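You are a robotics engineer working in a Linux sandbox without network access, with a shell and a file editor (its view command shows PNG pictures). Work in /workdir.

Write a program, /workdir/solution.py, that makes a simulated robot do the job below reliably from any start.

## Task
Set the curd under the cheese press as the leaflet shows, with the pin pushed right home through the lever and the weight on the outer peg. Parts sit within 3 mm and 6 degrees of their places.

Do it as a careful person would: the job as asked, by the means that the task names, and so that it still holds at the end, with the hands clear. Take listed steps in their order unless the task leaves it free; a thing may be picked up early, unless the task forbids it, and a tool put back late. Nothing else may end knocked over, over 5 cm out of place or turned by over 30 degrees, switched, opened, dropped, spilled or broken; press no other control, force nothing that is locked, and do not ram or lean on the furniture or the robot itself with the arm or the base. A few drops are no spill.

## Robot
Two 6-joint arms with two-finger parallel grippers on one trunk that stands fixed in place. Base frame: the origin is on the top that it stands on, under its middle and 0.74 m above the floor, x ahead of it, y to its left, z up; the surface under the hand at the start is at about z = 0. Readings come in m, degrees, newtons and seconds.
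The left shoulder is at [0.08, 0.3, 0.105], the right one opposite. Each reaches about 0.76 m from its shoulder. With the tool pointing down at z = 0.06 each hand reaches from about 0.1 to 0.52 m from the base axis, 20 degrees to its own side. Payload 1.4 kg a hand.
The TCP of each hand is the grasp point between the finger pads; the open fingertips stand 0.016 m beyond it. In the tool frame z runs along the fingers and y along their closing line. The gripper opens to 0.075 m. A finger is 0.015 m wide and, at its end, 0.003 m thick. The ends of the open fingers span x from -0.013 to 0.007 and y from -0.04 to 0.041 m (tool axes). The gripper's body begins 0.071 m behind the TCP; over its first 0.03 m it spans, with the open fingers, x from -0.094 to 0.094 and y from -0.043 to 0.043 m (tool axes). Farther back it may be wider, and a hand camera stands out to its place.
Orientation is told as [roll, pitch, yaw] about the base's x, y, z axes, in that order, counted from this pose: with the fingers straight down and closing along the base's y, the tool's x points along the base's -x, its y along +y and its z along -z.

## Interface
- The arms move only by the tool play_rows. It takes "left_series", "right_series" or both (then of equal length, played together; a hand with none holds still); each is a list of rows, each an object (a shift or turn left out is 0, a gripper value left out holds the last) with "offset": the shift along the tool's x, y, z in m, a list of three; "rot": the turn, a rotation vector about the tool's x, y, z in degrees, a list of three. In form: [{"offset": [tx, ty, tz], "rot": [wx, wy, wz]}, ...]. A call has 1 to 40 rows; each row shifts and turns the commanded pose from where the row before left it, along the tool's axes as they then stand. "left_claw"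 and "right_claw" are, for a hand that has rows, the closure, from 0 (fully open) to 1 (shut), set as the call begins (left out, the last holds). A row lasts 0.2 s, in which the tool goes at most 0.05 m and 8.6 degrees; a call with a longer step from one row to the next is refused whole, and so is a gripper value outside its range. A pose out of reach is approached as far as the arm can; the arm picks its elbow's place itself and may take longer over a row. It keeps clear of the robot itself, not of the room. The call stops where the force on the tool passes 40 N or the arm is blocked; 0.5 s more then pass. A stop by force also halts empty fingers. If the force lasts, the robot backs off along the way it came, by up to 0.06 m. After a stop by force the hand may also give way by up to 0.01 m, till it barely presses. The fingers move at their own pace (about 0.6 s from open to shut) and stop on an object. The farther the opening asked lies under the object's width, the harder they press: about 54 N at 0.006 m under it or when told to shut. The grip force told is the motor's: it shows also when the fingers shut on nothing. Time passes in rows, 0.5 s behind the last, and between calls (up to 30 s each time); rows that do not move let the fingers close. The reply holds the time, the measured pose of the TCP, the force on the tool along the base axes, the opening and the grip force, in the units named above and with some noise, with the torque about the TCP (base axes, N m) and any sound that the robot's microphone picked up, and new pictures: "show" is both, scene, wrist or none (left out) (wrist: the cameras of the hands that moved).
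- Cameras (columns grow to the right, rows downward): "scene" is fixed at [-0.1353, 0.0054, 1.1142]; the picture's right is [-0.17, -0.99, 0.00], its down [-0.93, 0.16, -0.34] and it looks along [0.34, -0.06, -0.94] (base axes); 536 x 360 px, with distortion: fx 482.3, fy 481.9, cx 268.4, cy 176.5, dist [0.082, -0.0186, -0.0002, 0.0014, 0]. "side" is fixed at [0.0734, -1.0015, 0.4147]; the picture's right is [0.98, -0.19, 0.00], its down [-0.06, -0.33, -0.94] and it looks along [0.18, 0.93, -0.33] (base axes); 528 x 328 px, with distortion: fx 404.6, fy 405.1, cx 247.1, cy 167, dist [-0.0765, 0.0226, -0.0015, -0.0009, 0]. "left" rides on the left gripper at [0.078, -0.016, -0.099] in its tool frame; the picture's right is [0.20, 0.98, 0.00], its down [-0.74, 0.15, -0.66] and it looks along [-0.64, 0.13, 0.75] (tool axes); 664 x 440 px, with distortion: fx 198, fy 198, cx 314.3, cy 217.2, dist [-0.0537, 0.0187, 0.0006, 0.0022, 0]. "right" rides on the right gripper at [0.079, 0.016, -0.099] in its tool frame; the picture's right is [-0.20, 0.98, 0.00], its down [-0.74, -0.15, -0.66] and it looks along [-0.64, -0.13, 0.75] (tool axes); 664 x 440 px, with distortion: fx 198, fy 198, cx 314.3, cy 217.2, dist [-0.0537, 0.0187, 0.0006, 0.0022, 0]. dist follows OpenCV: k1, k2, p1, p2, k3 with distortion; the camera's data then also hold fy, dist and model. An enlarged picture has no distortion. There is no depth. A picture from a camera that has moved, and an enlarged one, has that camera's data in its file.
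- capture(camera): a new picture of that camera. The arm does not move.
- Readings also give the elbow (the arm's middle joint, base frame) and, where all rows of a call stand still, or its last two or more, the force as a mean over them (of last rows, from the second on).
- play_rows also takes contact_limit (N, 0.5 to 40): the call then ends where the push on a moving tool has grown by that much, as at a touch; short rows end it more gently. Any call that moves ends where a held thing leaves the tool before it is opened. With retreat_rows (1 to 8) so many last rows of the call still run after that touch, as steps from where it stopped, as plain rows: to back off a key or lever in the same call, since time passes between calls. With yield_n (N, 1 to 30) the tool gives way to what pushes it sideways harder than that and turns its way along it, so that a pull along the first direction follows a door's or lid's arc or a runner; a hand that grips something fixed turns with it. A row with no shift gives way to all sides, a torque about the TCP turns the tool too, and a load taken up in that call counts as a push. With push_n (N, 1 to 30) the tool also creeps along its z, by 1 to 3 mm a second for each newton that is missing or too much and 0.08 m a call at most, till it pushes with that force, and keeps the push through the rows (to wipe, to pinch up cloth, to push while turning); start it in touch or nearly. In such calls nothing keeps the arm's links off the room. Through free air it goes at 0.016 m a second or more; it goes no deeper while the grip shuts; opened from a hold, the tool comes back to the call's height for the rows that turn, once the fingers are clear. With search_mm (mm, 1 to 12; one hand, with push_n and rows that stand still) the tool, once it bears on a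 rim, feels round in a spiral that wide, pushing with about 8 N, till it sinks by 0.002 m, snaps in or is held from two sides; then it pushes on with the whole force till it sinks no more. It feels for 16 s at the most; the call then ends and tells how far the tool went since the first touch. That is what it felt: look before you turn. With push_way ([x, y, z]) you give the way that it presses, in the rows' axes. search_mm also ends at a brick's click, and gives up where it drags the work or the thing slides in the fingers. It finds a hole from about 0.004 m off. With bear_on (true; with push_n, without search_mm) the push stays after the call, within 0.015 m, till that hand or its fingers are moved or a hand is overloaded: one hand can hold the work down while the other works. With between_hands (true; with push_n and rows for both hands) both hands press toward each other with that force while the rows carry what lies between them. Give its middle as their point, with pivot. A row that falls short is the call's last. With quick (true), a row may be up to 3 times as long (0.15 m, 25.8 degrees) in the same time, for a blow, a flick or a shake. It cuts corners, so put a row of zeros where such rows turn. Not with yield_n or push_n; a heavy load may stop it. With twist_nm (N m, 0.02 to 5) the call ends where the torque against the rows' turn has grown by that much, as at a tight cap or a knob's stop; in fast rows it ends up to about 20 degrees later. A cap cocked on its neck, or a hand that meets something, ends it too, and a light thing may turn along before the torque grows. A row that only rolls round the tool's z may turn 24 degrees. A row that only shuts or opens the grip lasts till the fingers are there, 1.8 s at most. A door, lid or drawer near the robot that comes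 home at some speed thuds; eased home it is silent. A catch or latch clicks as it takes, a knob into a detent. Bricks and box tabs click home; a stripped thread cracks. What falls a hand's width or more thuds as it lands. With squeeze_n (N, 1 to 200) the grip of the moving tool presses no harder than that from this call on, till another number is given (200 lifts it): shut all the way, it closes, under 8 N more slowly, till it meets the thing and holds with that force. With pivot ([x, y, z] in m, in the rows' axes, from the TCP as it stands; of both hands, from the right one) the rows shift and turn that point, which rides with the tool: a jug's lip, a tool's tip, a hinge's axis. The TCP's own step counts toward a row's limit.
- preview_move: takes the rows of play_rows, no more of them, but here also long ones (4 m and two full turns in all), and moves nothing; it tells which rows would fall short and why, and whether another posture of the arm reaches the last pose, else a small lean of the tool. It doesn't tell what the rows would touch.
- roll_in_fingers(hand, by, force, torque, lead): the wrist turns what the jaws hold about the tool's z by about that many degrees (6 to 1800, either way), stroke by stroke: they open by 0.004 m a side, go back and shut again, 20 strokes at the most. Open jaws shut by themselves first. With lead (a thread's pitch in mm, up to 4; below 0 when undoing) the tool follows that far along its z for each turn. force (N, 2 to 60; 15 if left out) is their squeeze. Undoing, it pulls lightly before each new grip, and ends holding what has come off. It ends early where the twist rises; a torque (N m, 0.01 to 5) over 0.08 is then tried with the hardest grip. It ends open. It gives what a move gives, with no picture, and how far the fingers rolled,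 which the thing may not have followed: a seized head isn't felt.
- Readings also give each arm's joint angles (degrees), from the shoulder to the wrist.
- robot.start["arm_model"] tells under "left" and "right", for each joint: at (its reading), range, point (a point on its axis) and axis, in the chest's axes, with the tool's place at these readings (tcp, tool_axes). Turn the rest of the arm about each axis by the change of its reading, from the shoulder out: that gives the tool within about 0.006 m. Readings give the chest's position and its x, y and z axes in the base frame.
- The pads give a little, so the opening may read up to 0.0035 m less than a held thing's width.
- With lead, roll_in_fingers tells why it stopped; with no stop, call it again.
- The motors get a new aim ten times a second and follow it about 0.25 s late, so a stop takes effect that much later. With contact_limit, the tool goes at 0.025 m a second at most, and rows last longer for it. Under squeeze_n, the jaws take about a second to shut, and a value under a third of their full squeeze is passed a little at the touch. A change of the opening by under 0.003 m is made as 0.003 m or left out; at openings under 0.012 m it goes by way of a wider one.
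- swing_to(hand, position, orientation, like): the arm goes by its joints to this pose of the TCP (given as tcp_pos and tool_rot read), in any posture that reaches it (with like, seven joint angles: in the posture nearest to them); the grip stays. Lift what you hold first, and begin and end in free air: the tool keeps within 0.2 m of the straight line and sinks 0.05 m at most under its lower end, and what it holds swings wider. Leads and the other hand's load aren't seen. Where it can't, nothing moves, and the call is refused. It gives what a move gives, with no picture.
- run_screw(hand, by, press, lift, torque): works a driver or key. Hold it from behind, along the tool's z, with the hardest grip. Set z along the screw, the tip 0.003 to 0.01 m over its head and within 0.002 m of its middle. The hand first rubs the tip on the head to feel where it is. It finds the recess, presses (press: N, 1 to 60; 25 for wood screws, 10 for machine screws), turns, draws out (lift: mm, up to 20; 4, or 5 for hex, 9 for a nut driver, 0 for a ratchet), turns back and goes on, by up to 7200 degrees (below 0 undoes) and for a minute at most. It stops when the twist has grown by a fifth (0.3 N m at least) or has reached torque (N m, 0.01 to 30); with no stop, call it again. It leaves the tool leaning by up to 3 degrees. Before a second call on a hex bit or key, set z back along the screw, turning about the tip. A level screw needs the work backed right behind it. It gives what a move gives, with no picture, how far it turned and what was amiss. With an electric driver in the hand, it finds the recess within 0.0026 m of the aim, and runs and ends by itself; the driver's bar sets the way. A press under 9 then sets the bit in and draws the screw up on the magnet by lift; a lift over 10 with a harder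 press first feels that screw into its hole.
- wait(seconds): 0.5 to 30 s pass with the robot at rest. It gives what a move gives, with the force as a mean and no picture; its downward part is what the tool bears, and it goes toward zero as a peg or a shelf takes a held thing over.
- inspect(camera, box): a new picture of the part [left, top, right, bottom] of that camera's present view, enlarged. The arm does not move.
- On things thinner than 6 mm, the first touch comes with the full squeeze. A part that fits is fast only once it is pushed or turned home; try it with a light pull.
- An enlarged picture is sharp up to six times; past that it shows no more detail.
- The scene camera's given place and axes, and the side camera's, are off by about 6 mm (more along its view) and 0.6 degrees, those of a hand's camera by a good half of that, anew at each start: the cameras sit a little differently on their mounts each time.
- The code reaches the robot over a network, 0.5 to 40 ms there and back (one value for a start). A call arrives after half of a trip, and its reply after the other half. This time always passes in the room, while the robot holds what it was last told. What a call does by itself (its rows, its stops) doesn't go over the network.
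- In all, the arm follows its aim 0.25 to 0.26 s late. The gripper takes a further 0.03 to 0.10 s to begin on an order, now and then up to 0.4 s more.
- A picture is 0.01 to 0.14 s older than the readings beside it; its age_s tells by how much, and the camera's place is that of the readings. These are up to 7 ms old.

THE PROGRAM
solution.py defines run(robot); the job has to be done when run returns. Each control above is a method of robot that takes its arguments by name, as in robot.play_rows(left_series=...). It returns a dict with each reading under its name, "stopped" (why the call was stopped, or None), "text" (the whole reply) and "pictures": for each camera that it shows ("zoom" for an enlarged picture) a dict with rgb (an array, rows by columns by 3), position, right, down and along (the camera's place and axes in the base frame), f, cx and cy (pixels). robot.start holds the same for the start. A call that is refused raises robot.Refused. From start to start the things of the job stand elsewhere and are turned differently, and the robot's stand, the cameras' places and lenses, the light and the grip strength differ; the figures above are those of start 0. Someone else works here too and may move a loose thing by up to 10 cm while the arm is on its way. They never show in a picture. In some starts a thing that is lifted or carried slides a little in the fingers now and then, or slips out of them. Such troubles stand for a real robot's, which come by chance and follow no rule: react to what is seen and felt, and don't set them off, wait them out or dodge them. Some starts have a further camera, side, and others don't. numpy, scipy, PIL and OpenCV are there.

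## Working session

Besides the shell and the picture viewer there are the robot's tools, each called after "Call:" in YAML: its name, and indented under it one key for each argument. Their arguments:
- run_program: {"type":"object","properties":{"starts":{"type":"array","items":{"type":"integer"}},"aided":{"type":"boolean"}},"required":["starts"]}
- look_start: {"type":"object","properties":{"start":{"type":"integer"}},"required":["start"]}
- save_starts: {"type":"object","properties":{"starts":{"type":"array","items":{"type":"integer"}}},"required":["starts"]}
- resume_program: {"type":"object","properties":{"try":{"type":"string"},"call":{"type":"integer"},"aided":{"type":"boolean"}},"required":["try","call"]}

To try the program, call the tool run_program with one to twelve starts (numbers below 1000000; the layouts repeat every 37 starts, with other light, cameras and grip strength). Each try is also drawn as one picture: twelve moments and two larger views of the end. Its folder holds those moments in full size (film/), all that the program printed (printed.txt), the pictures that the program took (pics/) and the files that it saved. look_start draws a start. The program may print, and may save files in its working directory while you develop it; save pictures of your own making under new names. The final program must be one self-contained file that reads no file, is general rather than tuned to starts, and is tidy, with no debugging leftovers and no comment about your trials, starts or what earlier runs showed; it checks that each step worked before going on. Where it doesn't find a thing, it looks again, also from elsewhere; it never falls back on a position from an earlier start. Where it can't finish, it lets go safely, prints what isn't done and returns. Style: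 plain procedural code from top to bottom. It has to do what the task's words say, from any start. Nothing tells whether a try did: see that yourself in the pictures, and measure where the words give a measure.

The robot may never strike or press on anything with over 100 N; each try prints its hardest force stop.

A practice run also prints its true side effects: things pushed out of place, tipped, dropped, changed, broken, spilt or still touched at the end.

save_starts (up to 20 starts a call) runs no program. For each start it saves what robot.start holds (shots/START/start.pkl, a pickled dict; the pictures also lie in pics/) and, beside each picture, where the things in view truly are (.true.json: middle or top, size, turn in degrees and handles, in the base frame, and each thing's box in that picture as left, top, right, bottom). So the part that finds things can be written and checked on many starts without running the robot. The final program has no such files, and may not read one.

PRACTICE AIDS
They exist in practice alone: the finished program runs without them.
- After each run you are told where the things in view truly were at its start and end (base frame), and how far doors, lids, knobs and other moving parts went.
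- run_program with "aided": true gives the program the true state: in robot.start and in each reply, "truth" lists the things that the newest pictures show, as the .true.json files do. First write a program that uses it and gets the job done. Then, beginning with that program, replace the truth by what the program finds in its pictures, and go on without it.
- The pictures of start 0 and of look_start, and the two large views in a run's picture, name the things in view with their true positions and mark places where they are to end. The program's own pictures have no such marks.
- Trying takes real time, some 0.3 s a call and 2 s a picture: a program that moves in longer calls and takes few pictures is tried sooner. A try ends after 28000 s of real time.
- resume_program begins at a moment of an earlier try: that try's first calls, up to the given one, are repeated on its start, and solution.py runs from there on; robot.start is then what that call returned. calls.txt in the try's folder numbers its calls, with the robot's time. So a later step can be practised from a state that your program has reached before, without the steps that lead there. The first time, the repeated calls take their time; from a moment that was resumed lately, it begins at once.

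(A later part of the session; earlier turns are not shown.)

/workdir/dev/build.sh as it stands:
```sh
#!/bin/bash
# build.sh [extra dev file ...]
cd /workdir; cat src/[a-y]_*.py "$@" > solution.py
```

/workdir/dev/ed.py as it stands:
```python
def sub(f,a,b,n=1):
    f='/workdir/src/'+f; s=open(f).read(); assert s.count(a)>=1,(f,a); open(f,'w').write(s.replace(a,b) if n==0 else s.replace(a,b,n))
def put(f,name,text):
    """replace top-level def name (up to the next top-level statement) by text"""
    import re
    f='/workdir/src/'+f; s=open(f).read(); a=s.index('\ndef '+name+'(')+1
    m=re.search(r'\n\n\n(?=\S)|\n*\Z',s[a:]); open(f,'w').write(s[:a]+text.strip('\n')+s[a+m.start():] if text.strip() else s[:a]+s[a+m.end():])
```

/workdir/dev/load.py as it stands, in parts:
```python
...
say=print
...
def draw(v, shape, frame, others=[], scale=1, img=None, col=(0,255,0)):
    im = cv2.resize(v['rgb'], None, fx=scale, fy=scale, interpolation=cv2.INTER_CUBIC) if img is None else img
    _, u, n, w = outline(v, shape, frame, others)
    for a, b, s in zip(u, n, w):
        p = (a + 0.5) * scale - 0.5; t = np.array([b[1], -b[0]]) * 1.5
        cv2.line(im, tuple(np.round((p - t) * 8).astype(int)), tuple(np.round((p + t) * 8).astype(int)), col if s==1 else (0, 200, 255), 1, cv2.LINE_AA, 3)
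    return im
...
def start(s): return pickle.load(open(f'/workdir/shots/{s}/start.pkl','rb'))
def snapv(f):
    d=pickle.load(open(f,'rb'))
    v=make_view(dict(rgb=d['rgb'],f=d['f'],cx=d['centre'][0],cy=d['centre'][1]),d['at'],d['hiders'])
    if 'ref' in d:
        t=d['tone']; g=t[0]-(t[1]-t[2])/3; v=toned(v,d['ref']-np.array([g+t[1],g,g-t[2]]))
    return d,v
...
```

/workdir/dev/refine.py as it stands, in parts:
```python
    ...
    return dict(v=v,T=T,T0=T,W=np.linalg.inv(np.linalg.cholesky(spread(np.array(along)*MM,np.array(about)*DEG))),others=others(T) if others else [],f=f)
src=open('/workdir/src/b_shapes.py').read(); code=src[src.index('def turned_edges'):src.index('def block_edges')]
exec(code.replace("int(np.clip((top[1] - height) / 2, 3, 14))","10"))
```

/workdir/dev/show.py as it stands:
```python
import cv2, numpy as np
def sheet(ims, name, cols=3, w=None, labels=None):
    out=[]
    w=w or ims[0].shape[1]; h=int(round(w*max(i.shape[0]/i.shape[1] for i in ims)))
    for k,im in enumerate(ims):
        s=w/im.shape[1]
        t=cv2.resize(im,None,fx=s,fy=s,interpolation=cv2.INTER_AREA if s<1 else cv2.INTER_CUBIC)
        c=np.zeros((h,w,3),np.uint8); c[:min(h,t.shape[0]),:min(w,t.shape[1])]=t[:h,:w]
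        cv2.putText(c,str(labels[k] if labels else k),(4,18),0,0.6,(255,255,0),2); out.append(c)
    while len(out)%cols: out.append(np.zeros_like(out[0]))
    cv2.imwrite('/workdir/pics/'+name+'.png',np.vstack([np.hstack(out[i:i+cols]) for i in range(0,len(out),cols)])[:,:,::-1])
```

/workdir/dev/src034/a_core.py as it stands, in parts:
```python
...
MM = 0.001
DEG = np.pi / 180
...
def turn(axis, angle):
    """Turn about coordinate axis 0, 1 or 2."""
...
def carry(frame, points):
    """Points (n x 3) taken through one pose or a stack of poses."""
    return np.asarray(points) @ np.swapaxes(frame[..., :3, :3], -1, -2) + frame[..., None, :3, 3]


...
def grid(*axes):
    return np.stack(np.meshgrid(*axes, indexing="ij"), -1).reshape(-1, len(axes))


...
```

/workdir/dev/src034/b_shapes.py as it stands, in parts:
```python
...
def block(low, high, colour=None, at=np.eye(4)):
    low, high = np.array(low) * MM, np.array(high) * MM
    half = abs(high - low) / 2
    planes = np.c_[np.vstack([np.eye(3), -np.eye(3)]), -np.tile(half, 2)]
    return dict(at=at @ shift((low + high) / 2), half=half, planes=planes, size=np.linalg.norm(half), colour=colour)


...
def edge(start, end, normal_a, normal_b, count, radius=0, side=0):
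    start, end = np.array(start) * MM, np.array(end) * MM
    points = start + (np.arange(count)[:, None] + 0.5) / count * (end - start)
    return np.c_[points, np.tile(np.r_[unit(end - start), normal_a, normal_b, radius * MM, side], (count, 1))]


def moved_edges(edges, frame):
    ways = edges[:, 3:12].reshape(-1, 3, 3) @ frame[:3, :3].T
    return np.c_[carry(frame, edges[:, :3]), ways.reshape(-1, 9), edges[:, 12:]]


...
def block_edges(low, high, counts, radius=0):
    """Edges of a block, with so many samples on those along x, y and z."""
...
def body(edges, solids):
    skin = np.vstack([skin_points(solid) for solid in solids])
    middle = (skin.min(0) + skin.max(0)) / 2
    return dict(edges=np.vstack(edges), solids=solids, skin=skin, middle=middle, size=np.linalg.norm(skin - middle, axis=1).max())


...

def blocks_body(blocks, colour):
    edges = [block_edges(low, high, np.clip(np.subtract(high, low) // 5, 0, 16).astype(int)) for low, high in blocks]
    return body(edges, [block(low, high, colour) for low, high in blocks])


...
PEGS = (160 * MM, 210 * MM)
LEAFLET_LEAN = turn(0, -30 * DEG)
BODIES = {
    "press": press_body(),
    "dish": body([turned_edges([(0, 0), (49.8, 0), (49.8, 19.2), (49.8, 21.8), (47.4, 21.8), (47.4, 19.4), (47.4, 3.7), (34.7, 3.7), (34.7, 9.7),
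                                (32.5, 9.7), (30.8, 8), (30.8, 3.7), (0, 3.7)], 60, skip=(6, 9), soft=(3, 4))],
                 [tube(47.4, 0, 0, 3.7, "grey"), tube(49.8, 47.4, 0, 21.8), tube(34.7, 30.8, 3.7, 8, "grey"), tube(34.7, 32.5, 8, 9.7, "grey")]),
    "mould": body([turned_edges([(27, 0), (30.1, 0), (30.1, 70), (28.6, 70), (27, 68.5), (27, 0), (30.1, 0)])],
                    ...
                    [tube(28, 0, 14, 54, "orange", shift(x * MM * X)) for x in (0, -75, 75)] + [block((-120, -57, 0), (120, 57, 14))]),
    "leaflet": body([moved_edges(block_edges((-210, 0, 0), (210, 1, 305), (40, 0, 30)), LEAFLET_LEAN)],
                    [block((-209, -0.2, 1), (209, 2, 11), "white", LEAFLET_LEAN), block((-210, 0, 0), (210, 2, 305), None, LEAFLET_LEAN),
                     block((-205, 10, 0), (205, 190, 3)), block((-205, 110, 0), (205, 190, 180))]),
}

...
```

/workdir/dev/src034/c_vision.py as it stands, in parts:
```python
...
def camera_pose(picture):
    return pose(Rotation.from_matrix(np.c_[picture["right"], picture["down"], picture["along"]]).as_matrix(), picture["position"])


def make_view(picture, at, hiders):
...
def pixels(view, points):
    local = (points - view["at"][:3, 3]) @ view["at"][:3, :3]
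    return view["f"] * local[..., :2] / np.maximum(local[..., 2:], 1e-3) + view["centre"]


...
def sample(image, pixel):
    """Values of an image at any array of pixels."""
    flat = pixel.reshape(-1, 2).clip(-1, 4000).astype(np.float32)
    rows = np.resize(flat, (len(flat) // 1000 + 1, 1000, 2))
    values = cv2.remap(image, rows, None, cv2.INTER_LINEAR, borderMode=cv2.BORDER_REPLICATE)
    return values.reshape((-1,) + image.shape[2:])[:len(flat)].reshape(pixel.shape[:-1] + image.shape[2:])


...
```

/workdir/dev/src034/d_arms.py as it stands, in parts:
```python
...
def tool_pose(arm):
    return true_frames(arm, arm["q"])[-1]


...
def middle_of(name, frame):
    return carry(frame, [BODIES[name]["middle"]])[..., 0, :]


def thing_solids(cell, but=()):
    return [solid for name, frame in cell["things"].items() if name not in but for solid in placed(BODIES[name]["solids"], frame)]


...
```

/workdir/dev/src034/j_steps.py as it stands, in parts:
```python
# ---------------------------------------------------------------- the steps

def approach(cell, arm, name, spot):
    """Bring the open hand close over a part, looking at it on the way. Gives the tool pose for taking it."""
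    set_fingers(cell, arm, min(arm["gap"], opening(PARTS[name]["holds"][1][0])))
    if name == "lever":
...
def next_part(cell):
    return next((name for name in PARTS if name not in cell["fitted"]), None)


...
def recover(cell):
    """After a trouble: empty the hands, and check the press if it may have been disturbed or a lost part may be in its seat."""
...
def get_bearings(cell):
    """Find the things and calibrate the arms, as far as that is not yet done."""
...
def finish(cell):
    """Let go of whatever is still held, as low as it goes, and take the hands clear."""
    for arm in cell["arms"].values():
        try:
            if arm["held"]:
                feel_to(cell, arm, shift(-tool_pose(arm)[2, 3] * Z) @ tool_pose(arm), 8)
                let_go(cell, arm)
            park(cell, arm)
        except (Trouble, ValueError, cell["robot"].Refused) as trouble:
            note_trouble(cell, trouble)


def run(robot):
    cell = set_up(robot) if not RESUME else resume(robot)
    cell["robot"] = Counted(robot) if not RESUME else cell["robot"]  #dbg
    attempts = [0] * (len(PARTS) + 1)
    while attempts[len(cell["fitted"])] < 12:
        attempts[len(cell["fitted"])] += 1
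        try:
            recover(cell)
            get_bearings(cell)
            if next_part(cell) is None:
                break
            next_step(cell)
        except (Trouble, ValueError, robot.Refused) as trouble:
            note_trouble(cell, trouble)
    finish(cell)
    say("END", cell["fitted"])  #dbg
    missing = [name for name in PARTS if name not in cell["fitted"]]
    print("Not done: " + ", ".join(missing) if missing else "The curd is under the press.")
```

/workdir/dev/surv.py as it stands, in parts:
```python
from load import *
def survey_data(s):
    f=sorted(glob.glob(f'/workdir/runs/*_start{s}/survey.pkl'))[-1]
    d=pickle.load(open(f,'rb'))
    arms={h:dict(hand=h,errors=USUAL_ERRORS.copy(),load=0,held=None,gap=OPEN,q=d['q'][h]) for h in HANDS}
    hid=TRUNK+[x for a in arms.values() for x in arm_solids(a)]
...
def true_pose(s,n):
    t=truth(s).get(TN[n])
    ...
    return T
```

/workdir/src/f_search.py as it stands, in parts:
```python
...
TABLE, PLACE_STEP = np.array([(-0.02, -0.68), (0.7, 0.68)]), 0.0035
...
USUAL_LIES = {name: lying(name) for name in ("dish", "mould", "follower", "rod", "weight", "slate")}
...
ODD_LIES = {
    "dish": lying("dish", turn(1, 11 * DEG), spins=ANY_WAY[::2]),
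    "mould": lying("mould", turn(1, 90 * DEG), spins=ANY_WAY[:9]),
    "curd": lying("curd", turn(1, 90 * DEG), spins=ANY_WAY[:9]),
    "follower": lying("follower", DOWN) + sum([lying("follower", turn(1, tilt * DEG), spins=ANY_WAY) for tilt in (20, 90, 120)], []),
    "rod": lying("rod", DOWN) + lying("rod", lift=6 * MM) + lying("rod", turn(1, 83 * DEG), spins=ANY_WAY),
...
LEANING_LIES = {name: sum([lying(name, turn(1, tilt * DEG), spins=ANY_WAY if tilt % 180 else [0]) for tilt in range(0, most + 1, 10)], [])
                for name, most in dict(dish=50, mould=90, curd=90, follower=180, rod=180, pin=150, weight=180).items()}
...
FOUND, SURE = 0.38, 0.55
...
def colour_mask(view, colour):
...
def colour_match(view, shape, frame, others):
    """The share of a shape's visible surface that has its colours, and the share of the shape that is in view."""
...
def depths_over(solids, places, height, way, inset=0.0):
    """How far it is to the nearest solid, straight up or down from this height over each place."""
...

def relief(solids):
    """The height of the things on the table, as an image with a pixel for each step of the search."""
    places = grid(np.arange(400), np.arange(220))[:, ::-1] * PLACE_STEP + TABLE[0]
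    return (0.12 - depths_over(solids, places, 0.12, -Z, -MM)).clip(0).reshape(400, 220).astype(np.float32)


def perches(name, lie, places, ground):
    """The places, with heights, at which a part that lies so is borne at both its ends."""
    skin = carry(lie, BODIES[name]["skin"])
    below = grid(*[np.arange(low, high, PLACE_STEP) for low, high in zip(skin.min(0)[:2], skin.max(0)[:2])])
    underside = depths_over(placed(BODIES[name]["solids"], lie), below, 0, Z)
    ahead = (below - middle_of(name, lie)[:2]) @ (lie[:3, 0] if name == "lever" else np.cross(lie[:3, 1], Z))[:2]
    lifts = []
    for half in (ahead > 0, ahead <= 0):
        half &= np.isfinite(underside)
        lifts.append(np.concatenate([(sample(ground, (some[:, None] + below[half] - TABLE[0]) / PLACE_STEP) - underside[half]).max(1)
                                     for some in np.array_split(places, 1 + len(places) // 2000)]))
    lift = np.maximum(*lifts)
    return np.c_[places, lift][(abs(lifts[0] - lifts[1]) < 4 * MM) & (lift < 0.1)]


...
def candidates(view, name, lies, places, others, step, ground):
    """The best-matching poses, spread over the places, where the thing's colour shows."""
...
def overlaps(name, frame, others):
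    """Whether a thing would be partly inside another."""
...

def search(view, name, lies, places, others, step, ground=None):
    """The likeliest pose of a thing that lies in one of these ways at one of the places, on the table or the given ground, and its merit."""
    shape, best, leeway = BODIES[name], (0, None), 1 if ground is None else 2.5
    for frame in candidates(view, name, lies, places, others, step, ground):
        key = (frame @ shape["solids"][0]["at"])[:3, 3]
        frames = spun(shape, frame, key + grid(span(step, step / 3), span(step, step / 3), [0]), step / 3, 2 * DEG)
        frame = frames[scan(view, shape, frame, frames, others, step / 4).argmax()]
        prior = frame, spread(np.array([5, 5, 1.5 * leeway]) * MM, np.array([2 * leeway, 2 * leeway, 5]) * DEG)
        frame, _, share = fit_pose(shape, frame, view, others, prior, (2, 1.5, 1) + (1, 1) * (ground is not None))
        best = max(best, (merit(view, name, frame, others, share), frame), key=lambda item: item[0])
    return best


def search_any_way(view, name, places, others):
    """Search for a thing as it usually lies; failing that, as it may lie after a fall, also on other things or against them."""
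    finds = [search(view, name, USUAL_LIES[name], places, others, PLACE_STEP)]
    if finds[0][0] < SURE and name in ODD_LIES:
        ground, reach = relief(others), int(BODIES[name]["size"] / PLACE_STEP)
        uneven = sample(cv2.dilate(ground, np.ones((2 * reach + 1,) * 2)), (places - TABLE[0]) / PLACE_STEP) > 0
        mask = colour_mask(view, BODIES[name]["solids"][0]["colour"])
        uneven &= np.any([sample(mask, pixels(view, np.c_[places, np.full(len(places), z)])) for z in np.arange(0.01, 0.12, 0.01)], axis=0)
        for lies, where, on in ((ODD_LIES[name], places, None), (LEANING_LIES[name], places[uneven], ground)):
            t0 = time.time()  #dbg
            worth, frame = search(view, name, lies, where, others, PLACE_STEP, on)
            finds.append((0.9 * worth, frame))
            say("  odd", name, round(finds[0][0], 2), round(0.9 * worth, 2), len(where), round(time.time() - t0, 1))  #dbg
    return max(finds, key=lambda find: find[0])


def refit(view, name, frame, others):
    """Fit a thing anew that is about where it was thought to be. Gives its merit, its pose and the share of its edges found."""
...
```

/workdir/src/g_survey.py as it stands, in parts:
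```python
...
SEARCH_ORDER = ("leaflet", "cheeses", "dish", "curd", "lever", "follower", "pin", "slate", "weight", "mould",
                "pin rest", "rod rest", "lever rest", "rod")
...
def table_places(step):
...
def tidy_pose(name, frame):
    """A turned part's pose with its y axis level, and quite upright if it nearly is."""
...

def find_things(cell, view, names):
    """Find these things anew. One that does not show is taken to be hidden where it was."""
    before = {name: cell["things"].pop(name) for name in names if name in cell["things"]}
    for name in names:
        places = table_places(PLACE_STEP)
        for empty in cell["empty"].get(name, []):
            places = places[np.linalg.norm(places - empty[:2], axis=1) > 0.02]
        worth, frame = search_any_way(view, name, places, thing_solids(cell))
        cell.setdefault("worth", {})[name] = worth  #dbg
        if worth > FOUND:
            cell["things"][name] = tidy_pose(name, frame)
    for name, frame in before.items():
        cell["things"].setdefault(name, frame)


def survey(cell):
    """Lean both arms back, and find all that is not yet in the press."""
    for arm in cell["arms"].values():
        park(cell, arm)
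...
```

View /workdir/pics/a.png

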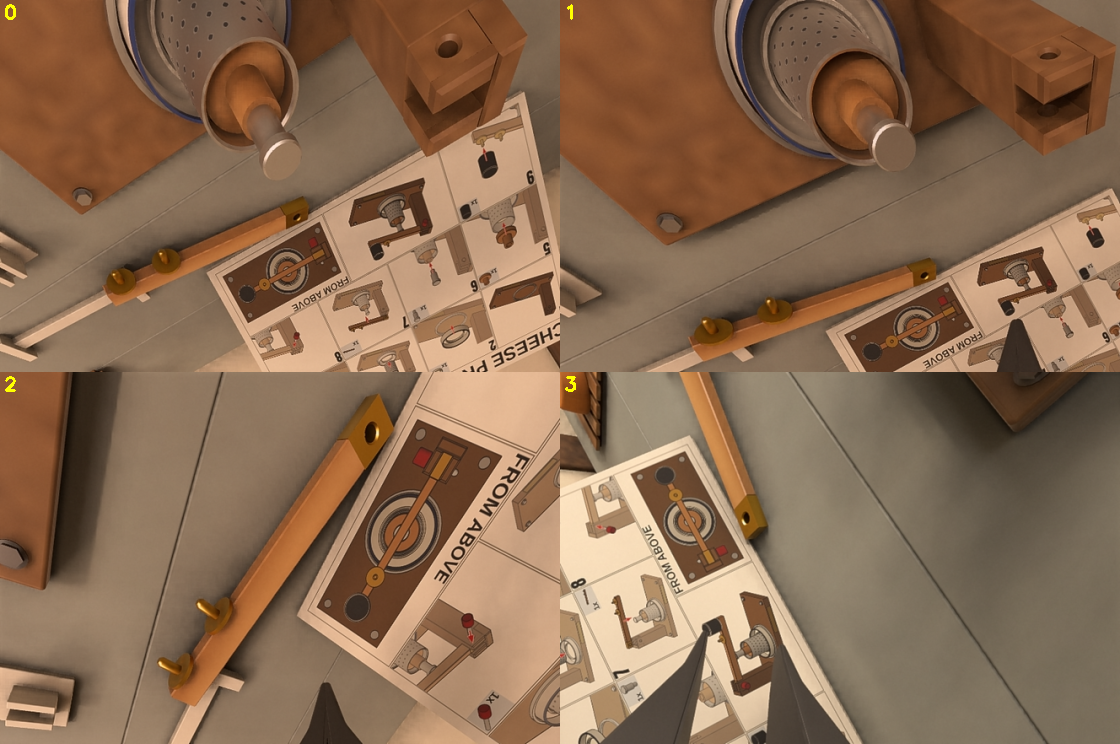

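```bash
cd /workdir/dev; python - <<'E'
from ed import *
put('f_search.py','relief','''
def relief(solids):
    """The height of the things on the table, as an image with a pixel for each step of the search."""
    columns, rows = np.ceil((TABLE[1] - TABLE[0]) / PLACE_STEP).astype(int)
    places = grid(range(rows), range(columns))[:, ::-1] * PLACE_STEP + TABLE[0]
    return (0.12 - depths_over(solids, places, 0.12, -Z, -MM)).clip(0).reshape(rows, columns).astype(np.float32)


def height_at(ground, places):
    return sample(ground, (places - TABLE[0]) / PLACE_STEP)
''')
sub('f_search.py','(sample(ground, (some[:, None] + below[half] - TABLE[0]) / PLACE_STEP) - underside[half])','(height_at(ground, some[:, None] + below[half]) - underside[half])')
put('f_search.py','search_any_way','''
def search_any_way(view, name, places, others):
    """Search for a thing as it usually lies; failing that, as it may lie after a fall, also on other things or against them."""
    finds = [search(view, name, USUAL_LIES[name], places, others, PLACE_STEP)]
    if finds[0][0] < SURE and name in ODD_LIES:
        ground, mask = relief(others), colour_mask(view, BODIES[name]["solids"][0]["colour"])
        uneven = height_at(cv2.dilate(ground, np.ones((1 + 2 * int(BODIES[name]["size"] / PLACE_STEP),) * 2)), places) > 0
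        coloured = np.any([sample(mask, pixels(view, np.pad(places, ((0, 0), (0, 1))) + z * Z)) for z in np.arange(0.01, 0.12, 0.01)], axis=0)
        for lies, where, on in ((ODD_LIES[name], places, None), (LEANING_LIES[name], places[uneven & coloured], ground)):
            t0 = time.time()  #dbg
            worth, frame = search(view, name, lies, where, others, PLACE_STEP, on)
            finds.append((0.9 * worth, frame))
            say("  odd", name, round(finds[0][0], 2), round(0.9 * worth, 2), len(where), round(time.time() - t0, 1))  #dbg
            if finds[-1][0] > SURE + 0.1:
                break
    return max(finds, key=lambda find: find[0])
''')
sub('j_steps.py','''    while attempts[len(cell["fitted"])] < 12:
        attempts[len(cell["fitted"])] += 1
        try:
            recover(cell)
            get_bearings(cell)
            if next_part(cell) is None:
                break
''','''    while attempts[len(cell["fitted"])] < MOST_ATTEMPTS + 3:
        attempts[len(cell["fitted"])] += 1
        try:
            recover(cell)
            if next_part(cell) is None or max(attempts) > MOST_ATTEMPTS:
                break
            get_bearings(cell)
''')
sub('j_steps.py','''# ---------------------------------------------------------------- the steps
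''','''# ---------------------------------------------------------------- the steps

MOST_ATTEMPTS = 14

''')
sub('j_steps.py','@ tool_pose(arm), 8)\n                let_go','@ tool_pose(arm), 14)\n                let_go')
E
cat > t_surv2.py <<'E'
from load import *
for d in sys.argv[1:]:
    f=sorted(glob.glob(f'/workdir/runs/{d}/v*_survey.pkl'))[0]; D,v=snapv(f)
    v['covered']=cv2.erode((v['rgb'].max(2)>0).astype(np.uint8),np.ones((5,5)))
    log=[]; say=lambda *a: log.append(a[1:])
    cell=dict(things={'press':D['things']['press']},empty={}); t0=time.time(); find_things(cell,v,SEARCH_ORDER)
    diff={n:(round(float(np.linalg.norm(middle_of(n,cell['things'][n])-middle_of(n,D['things'][n]))*1000)) if n in cell['things'] and n in D['things'] else (n in D['things'],n in cell['things'])) for n in SEARCH_ORDER}
    print(d,{n:x for n,x in diff.items() if x not in (0,1,(False,False))},[(l[0],float(l[1]),float(l[2]),l[4]) for l in log],'%.0fs'%(time.time()-t0),flush=True)
E
(python t_surv2.py $(cd ../runs; ls -d 032_*) > /tmp/s1.txt 2>&1 &) ; python t_surv2.py $(cd ../runs; ls -d 033_start5[2-6] 035_start8[1-6]) > /tmp/s2.txt 2>&1; sleep 20; cat /tmp/s1.txt /tmp/s2.txt | tr -d "'" | cut -c1-260
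```

```text
  odd mould 0.53 0.58 80134 7.2
  odd mould 0.53 0.48 27609 71.9
032_start37 {slate: (False, True), mould: 499} [] 104s
032_start39 {} [] 28s
032_start40 {cheeses: 2} [] 27s
032_start41 {leaflet: 3} [] 25s
032_start44 {pin rest: 2} [] 24s
032_start45 {cheeses: 2} [] 21s
032_start46 {pin: 3} [] 26s
032_start47 {} [] 32s
  odd rod 0.53 0.46 80134 17.8
  odd rod 0.53 0.51 21763 50.7
032_start48 {} [] 100s
032_start49 {lever rest: (False, True)} [] 30s
033_start52 {} [] 26s
033_start53 {leaflet: 5, cheeses: 7} [] 36s
033_start54 {} [] 35s
033_start55 {cheeses: 3} [] 26s
033_start56 {cheeses: 2} [] 24s
035_start81 {cheeses: 3} [] 26s
035_start82 {leaflet: 6} [] 24s
035_start83 {} [] 26s
  odd rod 0.53 0.46 80134 12.1
  odd rod 0.53 0.37 25525 58.0
035_start84 {lever rest: (True, False)} [] 89s
  odd lever 0.13 0.16 80134 0.7
  odd lever 0.13 0.14 1496 13.1
035_start85 {leaflet: 391, lever: (True, False)} [] 51s
035_start86 {} [] 33s
```

```bash
cd /workdir/dev; grep -h "^survey" ../runs/032_start37/log.txt ../runs/035_start85/log.txt | head -2 | tr -d "'"; cat > t_surv3.py <<'E'
from load import *
ims=[]
for d in ('032_start37','035_start85'):
    f=sorted(glob.glob(f'/workdir/runs/{d}/v*_survey.pkl'))[0]; D,v=snapv(f)
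    v['covered']=cv2.erode((v['rgb'].max(2)>0).astype(np.uint8),np.ones((5,5)))
    cell=dict(things={'press':D['things']['press']},empty={}); LEANING_LIES={k:[] for k in LEANING_LIES}; find_things(cell,v,SEARCH_ORDER); print({k:round(float(x),2) for k,x in cell['worth'].items()})
    im=v['rgb'].copy()
    for n,T in D['things'].items(): draw(v,BODIES[n],T,[],img=im,col=(255,0,0))
    for n,T in cell['things'].items(): draw(v,BODIES[n],T,[],img=im)
    ims.append(im[50:850,100:1450])
sheet(ims,'a',cols=1,w=1000)
E
python t_surv3.py | tr -d "'"
```

```text
survey {leaflet: 0.92, cheeses: 0.06, dish: 0.94, curd: 0.89, lever: 0.75, follower: 0.81, pin: 0.64, slate: 0.34, weight: 0.87, mould: 0.8, pin rest: 0.72, rod rest: 0.84, lever rest: 0.2, rod: 0.66}
survey {leaflet: 0.91, cheeses: 0.19, dish: 0.93, curd: 0.91, lever: 0.8, follower: 0.89, pin: 0.73, slate: 0.89, weight: 0.95, mould: 0.79, pin rest: 0.76, rod rest: 0.82, lever rest: 0.27, rod: 0.61}
  odd mould 0.53 0.58 80134 5.2
  odd mould 0.53 0.48 27609 48.5
{leaflet: 0.56, cheeses: 0.06, dish: 0.94, curd: 0.89, lever: 0.75, follower: 0.81, pin: 0.66, slate: 0.4, weight: 0.87, mould: 0.58, pin rest: 0.72, rod rest: 0.84, lever rest: 0.24, rod: 0.66}
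  odd lever 0.13 0.16 80134 0.8
  odd lever 0.13 0.14 1496 13.5
{leaflet: 0.61, cheeses: 0.0, dish: 0.93, curd: 0.91, lever: 0.16, follower: 0.89, pin: 0.73, slate: 0.89, weight: 0.95, mould: 0.75, pin rest: 0.76, rod rest: 0.82, lever rest: 0.38, rod: 0.6}
```

View /workdir/pics/a.png

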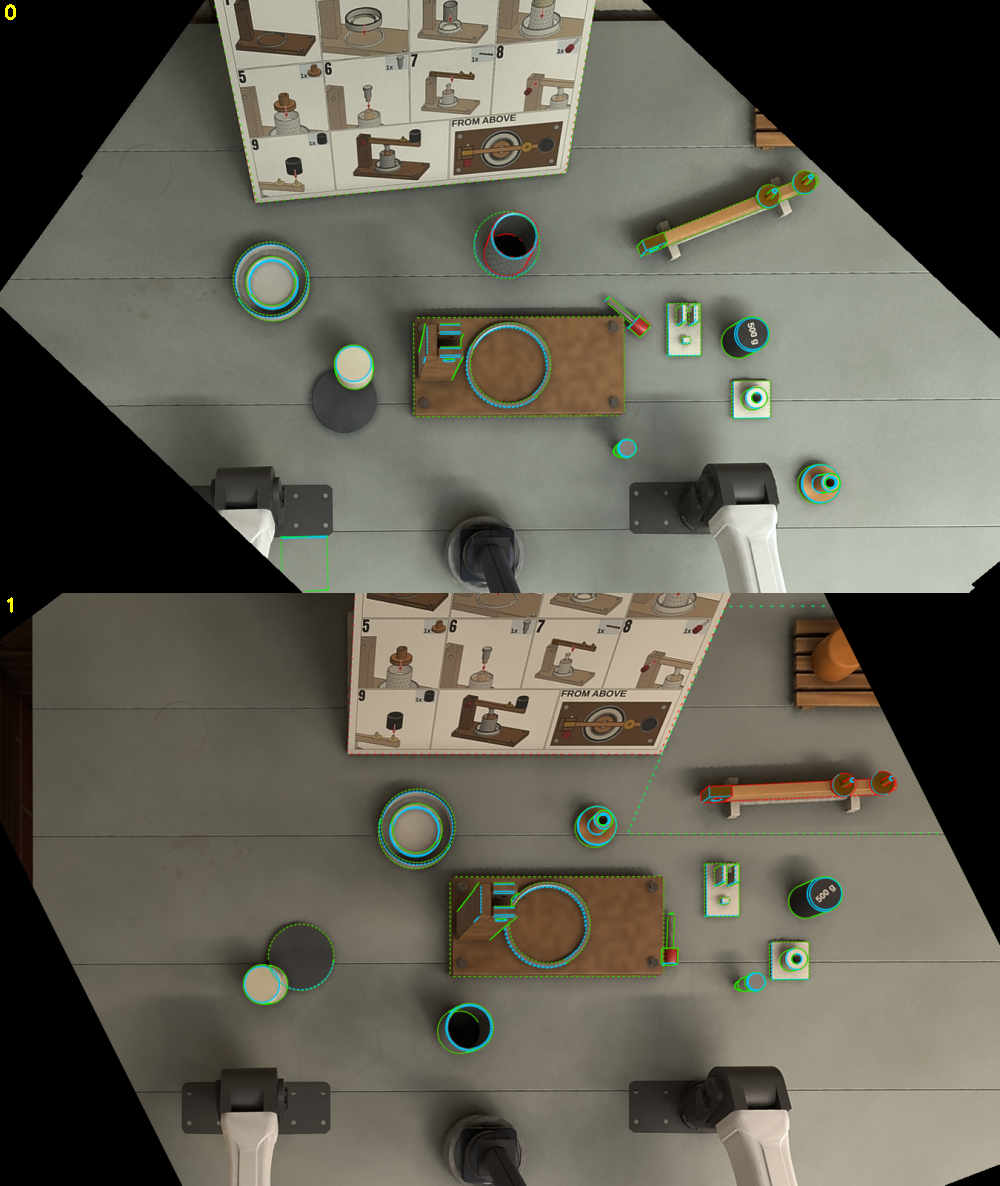

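```bash
cd /workdir/dev; cat > t_surv4.py <<'E'
import sys,glob
from load import *
if sys.argv[1]=='old':
    for _f in ('src034/f_search.py','src034/g_survey.py'): exec(open(_f).read())
for d in ('032_start37','035_start85'):
    f=sorted(glob.glob(f'/workdir/runs/{d}/v*_survey.pkl'))[0]; D,v=snapv(f)
    v['covered']=cv2.erode((v['rgb'].max(2)>0).astype(np.uint8),np.ones((5,5)))
    others=thing_solids(dict(things={'press':D['things']['press']}))
    w,T=search(v,'leaflet',USUAL_LIES['leaflet'],table_places(PLACE_STEP),others,PLACE_STEP); G=D['things']['leaflet']
    print(d,round(w,2),T[:3,3],G[:3,3],'true: colour',colour_match(v,BODIES['leaflet'],G,others),'tone',sample(v['tone'],pixels(v,carry(G@LEAFLET_LEAN,[[x,0,0.006] for x in (-.1,0,.1)]))).round(2).tolist())
    print('  cands',[(c[:2,3]*1000).round().tolist() for c in (candidates(v,'leaflet',USUAL_LIES['leaflet'],table_places(PLACE_STEP),others,PLACE_STEP,*([None] if sys.argv[1]!='old' else [])))])
E
python t_surv4.py old; python t_surv4.py new; grep -h "^survey" ../runs/03[2345]_*/log.txt | python -c "
import sys,numpy as np
D=[eval(l[7:]) for l in sys.stdin]
for k in D[0]: print(k,np.sort([d[k] for d in D])[[0,1,2,3,5,8,12,len(D)//2,-1]])"
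```

```text
032_start37 0.54 [0.5  0.09 0.  ] [0.5  0.09 0.  ] true: colour (np.float64(0.9565217391304348), np.float64(0.9955025860130425)) tone [[0.23000000417232513, 0.019999999552965164, 0.009999999776482582], [0.25, 0.019999999552965164, 0.009999999776482582], [0.2800000011920929, 0.009999999776482582, 0.0]]
  cands [[498.0, 90.0], [505.0, -19.0], [375.0, -470.0], [494.0, 82.0], [683.0, 65.0], [694.0, -11.0], [246.0, -384.0], [375.0, -390.0]]
035_start85 0.61 [ 0.43 -0.41  0.  ] [ 0.54 -0.03  0.  ] true: colour (np.float64(0.96), np.float64(1.0)) tone [[0.3499999940395355, -0.0, 0.019999999552965164], [0.38999998569488525, -0.009999999776482582, 0.009999999776482582], [0.41999998688697815, -0.009999999776482582, 0.0]]
  cands [[536.0, -36.0], [540.0, -460.0], [428.0, -414.0], [547.0, -453.0], [540.0, -459.0], [424.0, -487.0], [603.0, -263.0], [81.0, -680.0]]
032_start37 0.56 [0.5  0.09 0.  ] [0.5  0.09 0.  ] true: colour (np.float64(0.9565217391304348), np.float64(0.9955025860130425)) tone [[0.23000000417232513, 0.019999999552965164, 0.009999999776482582], [0.25, 0.019999999552965164, 0.009999999776482582], [0.2800000011920929, 0.009999999776482582, 0.0]]
  cands [[498.0, 90.0], [505.0, -19.0], [375.0, -470.0], [494.0, 82.0], [683.0, 65.0], [694.0, -11.0], [246.0, -384.0], [375.0, -390.0]]
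035_start85 0.61 [ 0.43 -0.41  0.  ] [ 0.54 -0.03  0.  ] true: colour (np.float64(0.96), np.float64(1.0)) tone [[0.3499999940395355, -0.0, 0.019999999552965164], [0.38999998569488525, -0.009999999776482582, 0.009999999776482582], [0.41999998688697815, -0.009999999776482582, 0.0]]
  cands [[536.0, -36.0], [540.0, -460.0], [428.0, -414.0], [547.0, -453.0], [540.0, -459.0], [424.0, -487.0], [599.0, -260.0], [81.0, -680.0]]
leaflet [0.48 0.53 0.56 0.57 0.58 0.58 0.62 0.91 1.  ]
cheeses [0.06 0.06 0.06 0.06 0.07 0.07 0.1  0.73 0.82]
dish [0.29 0.29 0.3  0.3  0.3  0.32 0.57 0.9  0.98]
curd [0.19 0.2  0.21 0.25 0.32 0.32 0.56 0.88 0.94]
lever [0.47 0.61 0.63 0.67 0.67 0.71 0.71 0.76 0.82]
follower [0.39 0.41 0.42 0.42 0.45 0.55 0.59 0.86 0.89]
pin [0.54 0.54 0.55 0.56 0.59 0.61 0.64 0.72 0.88]
slate [0.33 0.34 0.36 0.37 0.75 0.8  0.84 0.9  0.98]
weight [0.56 0.78 0.78 0.84 0.84 0.85 0.87 0.91 0.96]
mould [0.61 0.61 0.61 0.61 0.61 0.63 0.68 0.73 0.85]
pin rest [0.33 0.62 0.63 0.63 0.63 0.64 0.65 0.69 0.76]
rod rest [0.11 0.79 0.79 0.79 0.79 0.8  0.8  0.84 0.91]
lever rest [0.09 0.15 0.15 0.17 0.2  0.21 0.25 0.31 0.85]
rod [0.37 0.37 0.37 0.38 0.52 0.52 0.54 0.59 0.8 ]
```

```bash
cd /workdir/dev; python - <<'E'
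from load import *
from surv import true_pose
ims=[]
for s in (0,7):
    st=start(s); pic=st['pictures']['scene']; v=make_view(pic,camera_pose(pic),[])
for d in ('033_start52','032_start47','035_start81'):
    f=sorted(glob.glob(f'/workdir/runs/{d}/v*_survey.pkl'))[0]; D,v=snapv(f); G=D['things']['leaflet']@LEAFLET_LEAN
    g=grid(np.arange(320,-10,-1.0),[0],np.arange(-220,220,1.0))[:,::-1]*MM
    px=pixels(v,carry(G,g)); im=sample(v['rgb'],px).reshape(330,440,3); ims.append(im)
    t=sample(v['tone'],px).reshape(330,440,3); ok=im.max(2)>0; m=sample(colour_mask(v,'white'),px).reshape(330,440)
    print(d,'white share',(m[15:320,10:430][ok[15:320,10:430]]>128).mean())
    L=t[...,0]; dark=(cv2.blur(L,(1,9))-L)[:,15:425].mean(1); print(' rows',[320-i for i in range(2,328) if dark[i]>0.05 and dark[i]>=dark[i-2:i+3].max()])
    for lo,hi in ((230,305),(150,215)):
        dark=(cv2.blur(L,(9,1))-L)[lo:hi].mean(0); print(' cols',320-hi,320-lo,[i-220 for i in range(2,438) if dark[i]>0.1 and dark[i]>=dark[i-2:i+3].max()])
sheet(ims,'a',cols=3,w=440)
E
```

```text
033_start52 white share 0.6266845262360957
 rows [207, 76, 15, -2]
 cols 15 90 [-212, -67, 59, 193, 212]
 cols 105 170 [-212, -199, 0, 101, 212]
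032_start47 white share 0.697751756440281
 rows [273, 259, 185, 170, 77, 15, 7, -2]
 cols 15 90 [-213, -144, -101, -67, -52, 11, 59, 193, 212]
 cols 105 170 [-212, -200, -185, 0, 101, 212]
035_start81 white share 0.6565125315037804
 rows [274, 257, 183, 169, 76, 15, 7, -2]
 cols 15 90 [-212, -101, -67, 12, 59, 193, 212]
 cols 105 170 [-212, -199, -184, 0, 101, 212]
```

View /workdir/pics/a.png

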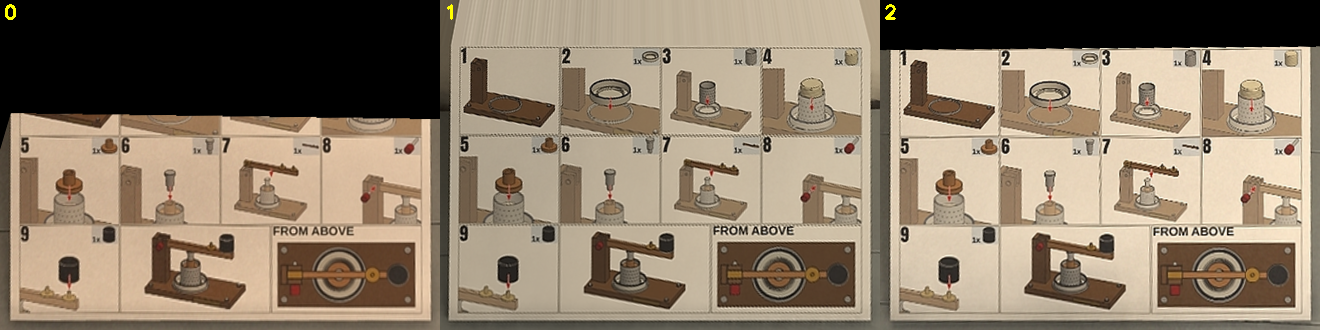

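```bash
cd /workdir/dev; python - <<'E'
from ed import *
sub('b_shapes.py','''    "leaflet": body([moved_edges(block_edges((-210, 0, 0), (210, 1, 305), (40, 0, 30)), LEAFLET_LEAN)],
                    [block((-209, -0.2, 1), (209, 2, 11), "white", LEAFLET_LEAN), block((-210, 0, 0), (210, 2, 305), None, LEAFLET_LEAN),
                     block((-205, 10, 0), (205, 190, 3)), block((-205, 110, 0), (205, 190, 180))]),
''','''    "leaflet": leaflet_body(),
''')
sub('b_shapes.py','''def blocks_body(''','''def leaflet_body():
    """Origin at the middle of its foot. It leans back toward +y, and lines divide its pictures."""
    lean = turn(0, -30 * DEG)
    edges = [block_edges((-210, 0, 0), (210, 1, 305), (40, 0, 30))]
    edges += [edge((-200, 0, z), (200, 0, z), -Y, -Y, 24) for z in (96, 185)]
    edges += [edge((x, 0, 96), (x, 0, 274), -Y, -Y, 12) for x in (-101, 0, 101)]
    sheet = [block((-209, -0.2, 1), (209, 2, 11), "white", lean), block((-210, 0, 0), (210, 2, 305), "white", lean)]
    return body([moved_edges(np.vstack(edges), lean)], sheet + [block((-205, 10, 0), (205, 190, 3)), block((-205, 110, 0), (205, 190, 180))])


def blocks_body(''')
sub('b_shapes.py','LEAFLET_LEAN = turn(0, -30 * DEG)\n','')
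E
cat > t_leaf.py <<'E'
from load import *
for d in sorted(glob.glob('/workdir/runs/03[235]_*'))[int(sys.argv[1])::2]:
    f=sorted(glob.glob(f'{d}/v*_survey.pkl'))[0]; D,v=snapv(f)
    v['covered']=cv2.erode((v['rgb'].max(2)>0).astype(np.uint8),np.ones((5,5)))
    others=thing_solids(dict(things={'press':D['things']['press']})); G=D['things']['leaflet']; P=table_places(PLACE_STEP)
    w,T=search(v,'leaflet',USUAL_LIES['leaflet'],P,others,PLACE_STEP)
    w2,_=search(v,'leaflet',USUAL_LIES['leaflet'],P[np.linalg.norm(P-G[:2,3],axis=1)>0.05],others,PLACE_STEP)
    print(d[-2:],'%.2f/%.2f e%.0f'%(w,w2,1000*np.linalg.norm((T-G)[:3,3])),end='; ',flush=True)
E
(python t_leaf.py 0 > /tmp/s1.txt 2>&1 &) ; python t_leaf.py 1; sleep 6; cat /tmp/s1.txt
```

```text
39 0.89/0.46 e0; 41 0.60/0.31 e1; 45 0.56/0.30 e1; 47 0.59/0.34 e0; 49 0.61/0.37 e1; 51 0.93/0.44 e0; 52 0.73/0.38 e0; 54 0.55/0.28 e1; 56 0.82/0.40 e1; 76 0.68/0.46 e0; 78 0.72/0.41 e0; 80 0.68/0.38 e0; 82 0.56/0.41 e1; 84 0.57/0.39 e1; 86 0.67/0.30 e0; 88 0.68/0.34 e0; 37 0.62/0.34 e1; 40 0.63/0.34 e0; 44 0.93/0.50 e1; 46 0.71/0.42 e0; 48 0.59/0.32 e1; 50 0.61/0.31 e0; 41 0.60/0.30 e0; 53 0.48/0.35 e1; 55 0.67/0.40 e0; 75 0.53/0.40 e1; 77 0.86/0.37 e1; 79 0.60/0.40 e0; 81 0.90/0.54 e0; 83 0.66/0.34 e1; 85 0.64/0.31 e1; 
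```

```bash
cd /workdir/dev; sed -i "s/v\['covered'\]=cv2.erode((v\['rgb'\].max(2)>0).astype(np.uint8),np.ones((5,5)))/v['covered']=np.pad(cv2.erode((v['rgb'].max(2)>0).astype(np.uint8),np.ones((5,5)))[1:-1,1:-1],1)/" t_leaf.py t_surv2.py; (python t_leaf.py 0 > /tmp/s1.txt 2>&1 &) ; python t_leaf.py 1; sleep 6; cat /tmp/s1.txt; echo; for f in ../runs/03[235]_*/log.txt; do grep -m1 "^survey" $f | cut -c19-23 | tr -d '\n'; done
```

```text
39 0.89/0.46 e0; 41 0.60/0.31 e1; 45 0.56/0.30 e1; 47 0.88/0.51 e2; 49 0.87/0.50 e1; 51 0.93/0.44 e0; 52 0.73/0.38 e0; 54 0.83/0.44 e0; 56 0.82/0.40 e1; 76 0.87/0.55 e0; 78 0.72/0.41 e0; 80 0.93/0.49 e0; 82 0.81/0.43 e0; 84 0.88/0.53 e1; 86 0.67/0.30 e0; 88 0.79/0.43 e3; 37 0.86/0.48 e1; 40 0.91/0.39 e0; 44 0.93/0.50 e1; 46 0.92/0.53 e0; 48 0.91/0.44 e1; 50 0.61/0.31 e0; 41 0.60/0.30 e0; 53 0.75/0.40 e2; 55 0.90/0.48 e0; 75 0.93/0.48 e0; 77 0.86/0.37 e1; 79 0.96/0.51 e1; 81 0.90/0.54 e0; 83 0.66/0.34 e1; 85 0.89/0.48 e1; 
 0.92 0.92 1.0, 0.58 0.97 0.64 1.0, 0.95 0.97 0.98 0.64 0.95 0.62 0.77 0.83 0.91 0.95 0.9, 0.95 0.91 0.92 0.81 1.0, 1.0, 1.0, 0.79 0.68 0.97 0.91 0.76 0.68 0.83
```

```bash
cd /workdir/dev; python - <<'E'
from ed import *
put('g_survey.py','find_things','''
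def find_things(cell, view, names):
    """Find these things anew; doubtful finds yield to sure ones. One that does not show is taken to be hidden where it was."""
    before, doubtful = {name: cell["things"].pop(name) for name in names if name in cell["things"]}, {}
    for name in names:
        places = table_places(PLACE_STEP)
        for empty in cell["empty"].get(name, []):
            places = places[np.linalg.norm(places - empty[:2], axis=1) > 0.02]
        worth, frame = search_any_way(view, name, places, thing_solids(cell))
        cell.setdefault("worth", {})[name] = worth  #dbg
        if worth > FOUND:
            (cell["things"] if worth > SURE else doubtful)[name] = tidy_pose(name, frame)
    for name, frame in doubtful.items():
        if not overlaps(name, frame, thing_solids(cell)):
            cell["things"][name] = frame
    for name, frame in before.items():
        cell["things"].setdefault(name, frame)
''')
put('f_search.py','search_any_way','''
def search_any_way(view, name, places, others):
    """Search for a thing as it usually lies; failing that, as it may lie after a fall, and then on other things or against them."""
    best = search(view, name, USUAL_LIES[name], places, others)
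    if name in ODD_LIES and best[0] < SURE:
        worth, frame = search(view, name, ODD_LIES[name], places, others)
        best = max(best, (0.9 * worth, frame), key=lambda find: find[0])
    if name in ODD_LIES and best[0] < 0.5:
        ground, mask = relief(others), colour_mask(view, BODIES[name]["solids"][0]["colour"])
        uneven = height_at(cv2.dilate(ground, np.ones((1 + 2 * int(BODIES[name]["size"] / PLACE_STEP),) * 2)), places) > 0
        coloured = np.any([sample(mask, pixels(view, np.pad(places, ((0, 0), (0, 1))) + z * Z)) for z in np.arange(0.01, 0.12, 0.01)], axis=0)
        worth, frame = search(view, name, LEANING_LIES[name], places[uneven & coloured], others, ground=ground)
        say("  leaning", name, round(best[0], 2), round(0.9 * worth, 2))  #dbg
        best = max(best, (0.9 * worth, frame), key=lambda find: find[0])
    return best
''')
sub('f_search.py','def search(view, name, lies, places, others, step, ground=None):','def search(view, name, lies, places, others, step=PLACE_STEP, ground=None):')
s=open('t_surv2.py').read().replace("[(l[0],float(l[1]),float(l[2]),l[4]) for l in log]","{k:round(float(x),2) for k,x in cell['worth'].items() if FOUND<x<SURE}"); open('t_surv2.py','w').write(s)
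E
(python t_surv2.py $(cd ../runs; ls -d 032_* 033_start7[5-8]) > /tmp/s1.txt 2>&1 &) ; python t_surv2.py $(cd ../runs; ls -d 033_start5[2-6] 035_start8[1-8] 033_start79 033_start80) > /tmp/s2.txt 2>&1; sleep 30; cat /tmp/s1.txt /tmp/s2.txt | tr -d "'" | cut -c1-200
```

```text
032_start37 {slate: (False, True)} {slate: 0.4} 23s
032_start39 {} {} 24s
032_start40 {cheeses: 2} {} 31s
032_start41 {leaflet: 5} {} 24s
032_start44 {leaflet: 2, pin rest: 2} {} 25s
032_start45 {leaflet: 5, cheeses: 2} {} 22s
032_start46 {pin: 3} {} 30s
032_start47 {} {} 34s
032_start48 {} {rod: 0.53} 54s
032_start49 {lever rest: (False, True)} {lever rest: 0.43} 32s
032_start50 {} {} 25s
032_start51 {} {} 31s
033_start75 {} {} 33s
033_start76 {} {} 36s
033_start77 {cheeses: 2} {} 33s
033_start78 {} {} 30s
033_start52 {} {} 25s
033_start53 {leaflet: 5, cheeses: 7} {cheeses: 0.5} 31s
033_start54 {leaflet: 5} {} 32s
033_start55 {} {} 23s
033_start56 {cheeses: 2} {} 27s
033_start79 {cheeses: 2} {} 36s
033_start80 {lever rest: (True, False)} {lever rest: 0.47, rod: 0.53} 48s
035_start81 {leaflet: 2, cheeses: 3} {} 29s
035_start82 {} {} 27s
035_start83 {} {} 26s
035_start84 {leaflet: 2, lever rest: (True, False)} {rod: 0.53} 37s
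035_start85 {leaflet: 3} {} 33s
035_start86 {} {} 34s
035_start87 {leaflet: 2} {} 33s
  leaning rod 0.5 0.43
035_start88 {leaflet: 2, rod: 2} {rod: 0.5} 91s
```

```bash
cd /workdir; dev/build.sh dev/x_drop.py; echo "RESUME=''" >> solution.py; python -c "import ast;ast.parse(open('solution.py').read())"
```

```text
(no output)
```

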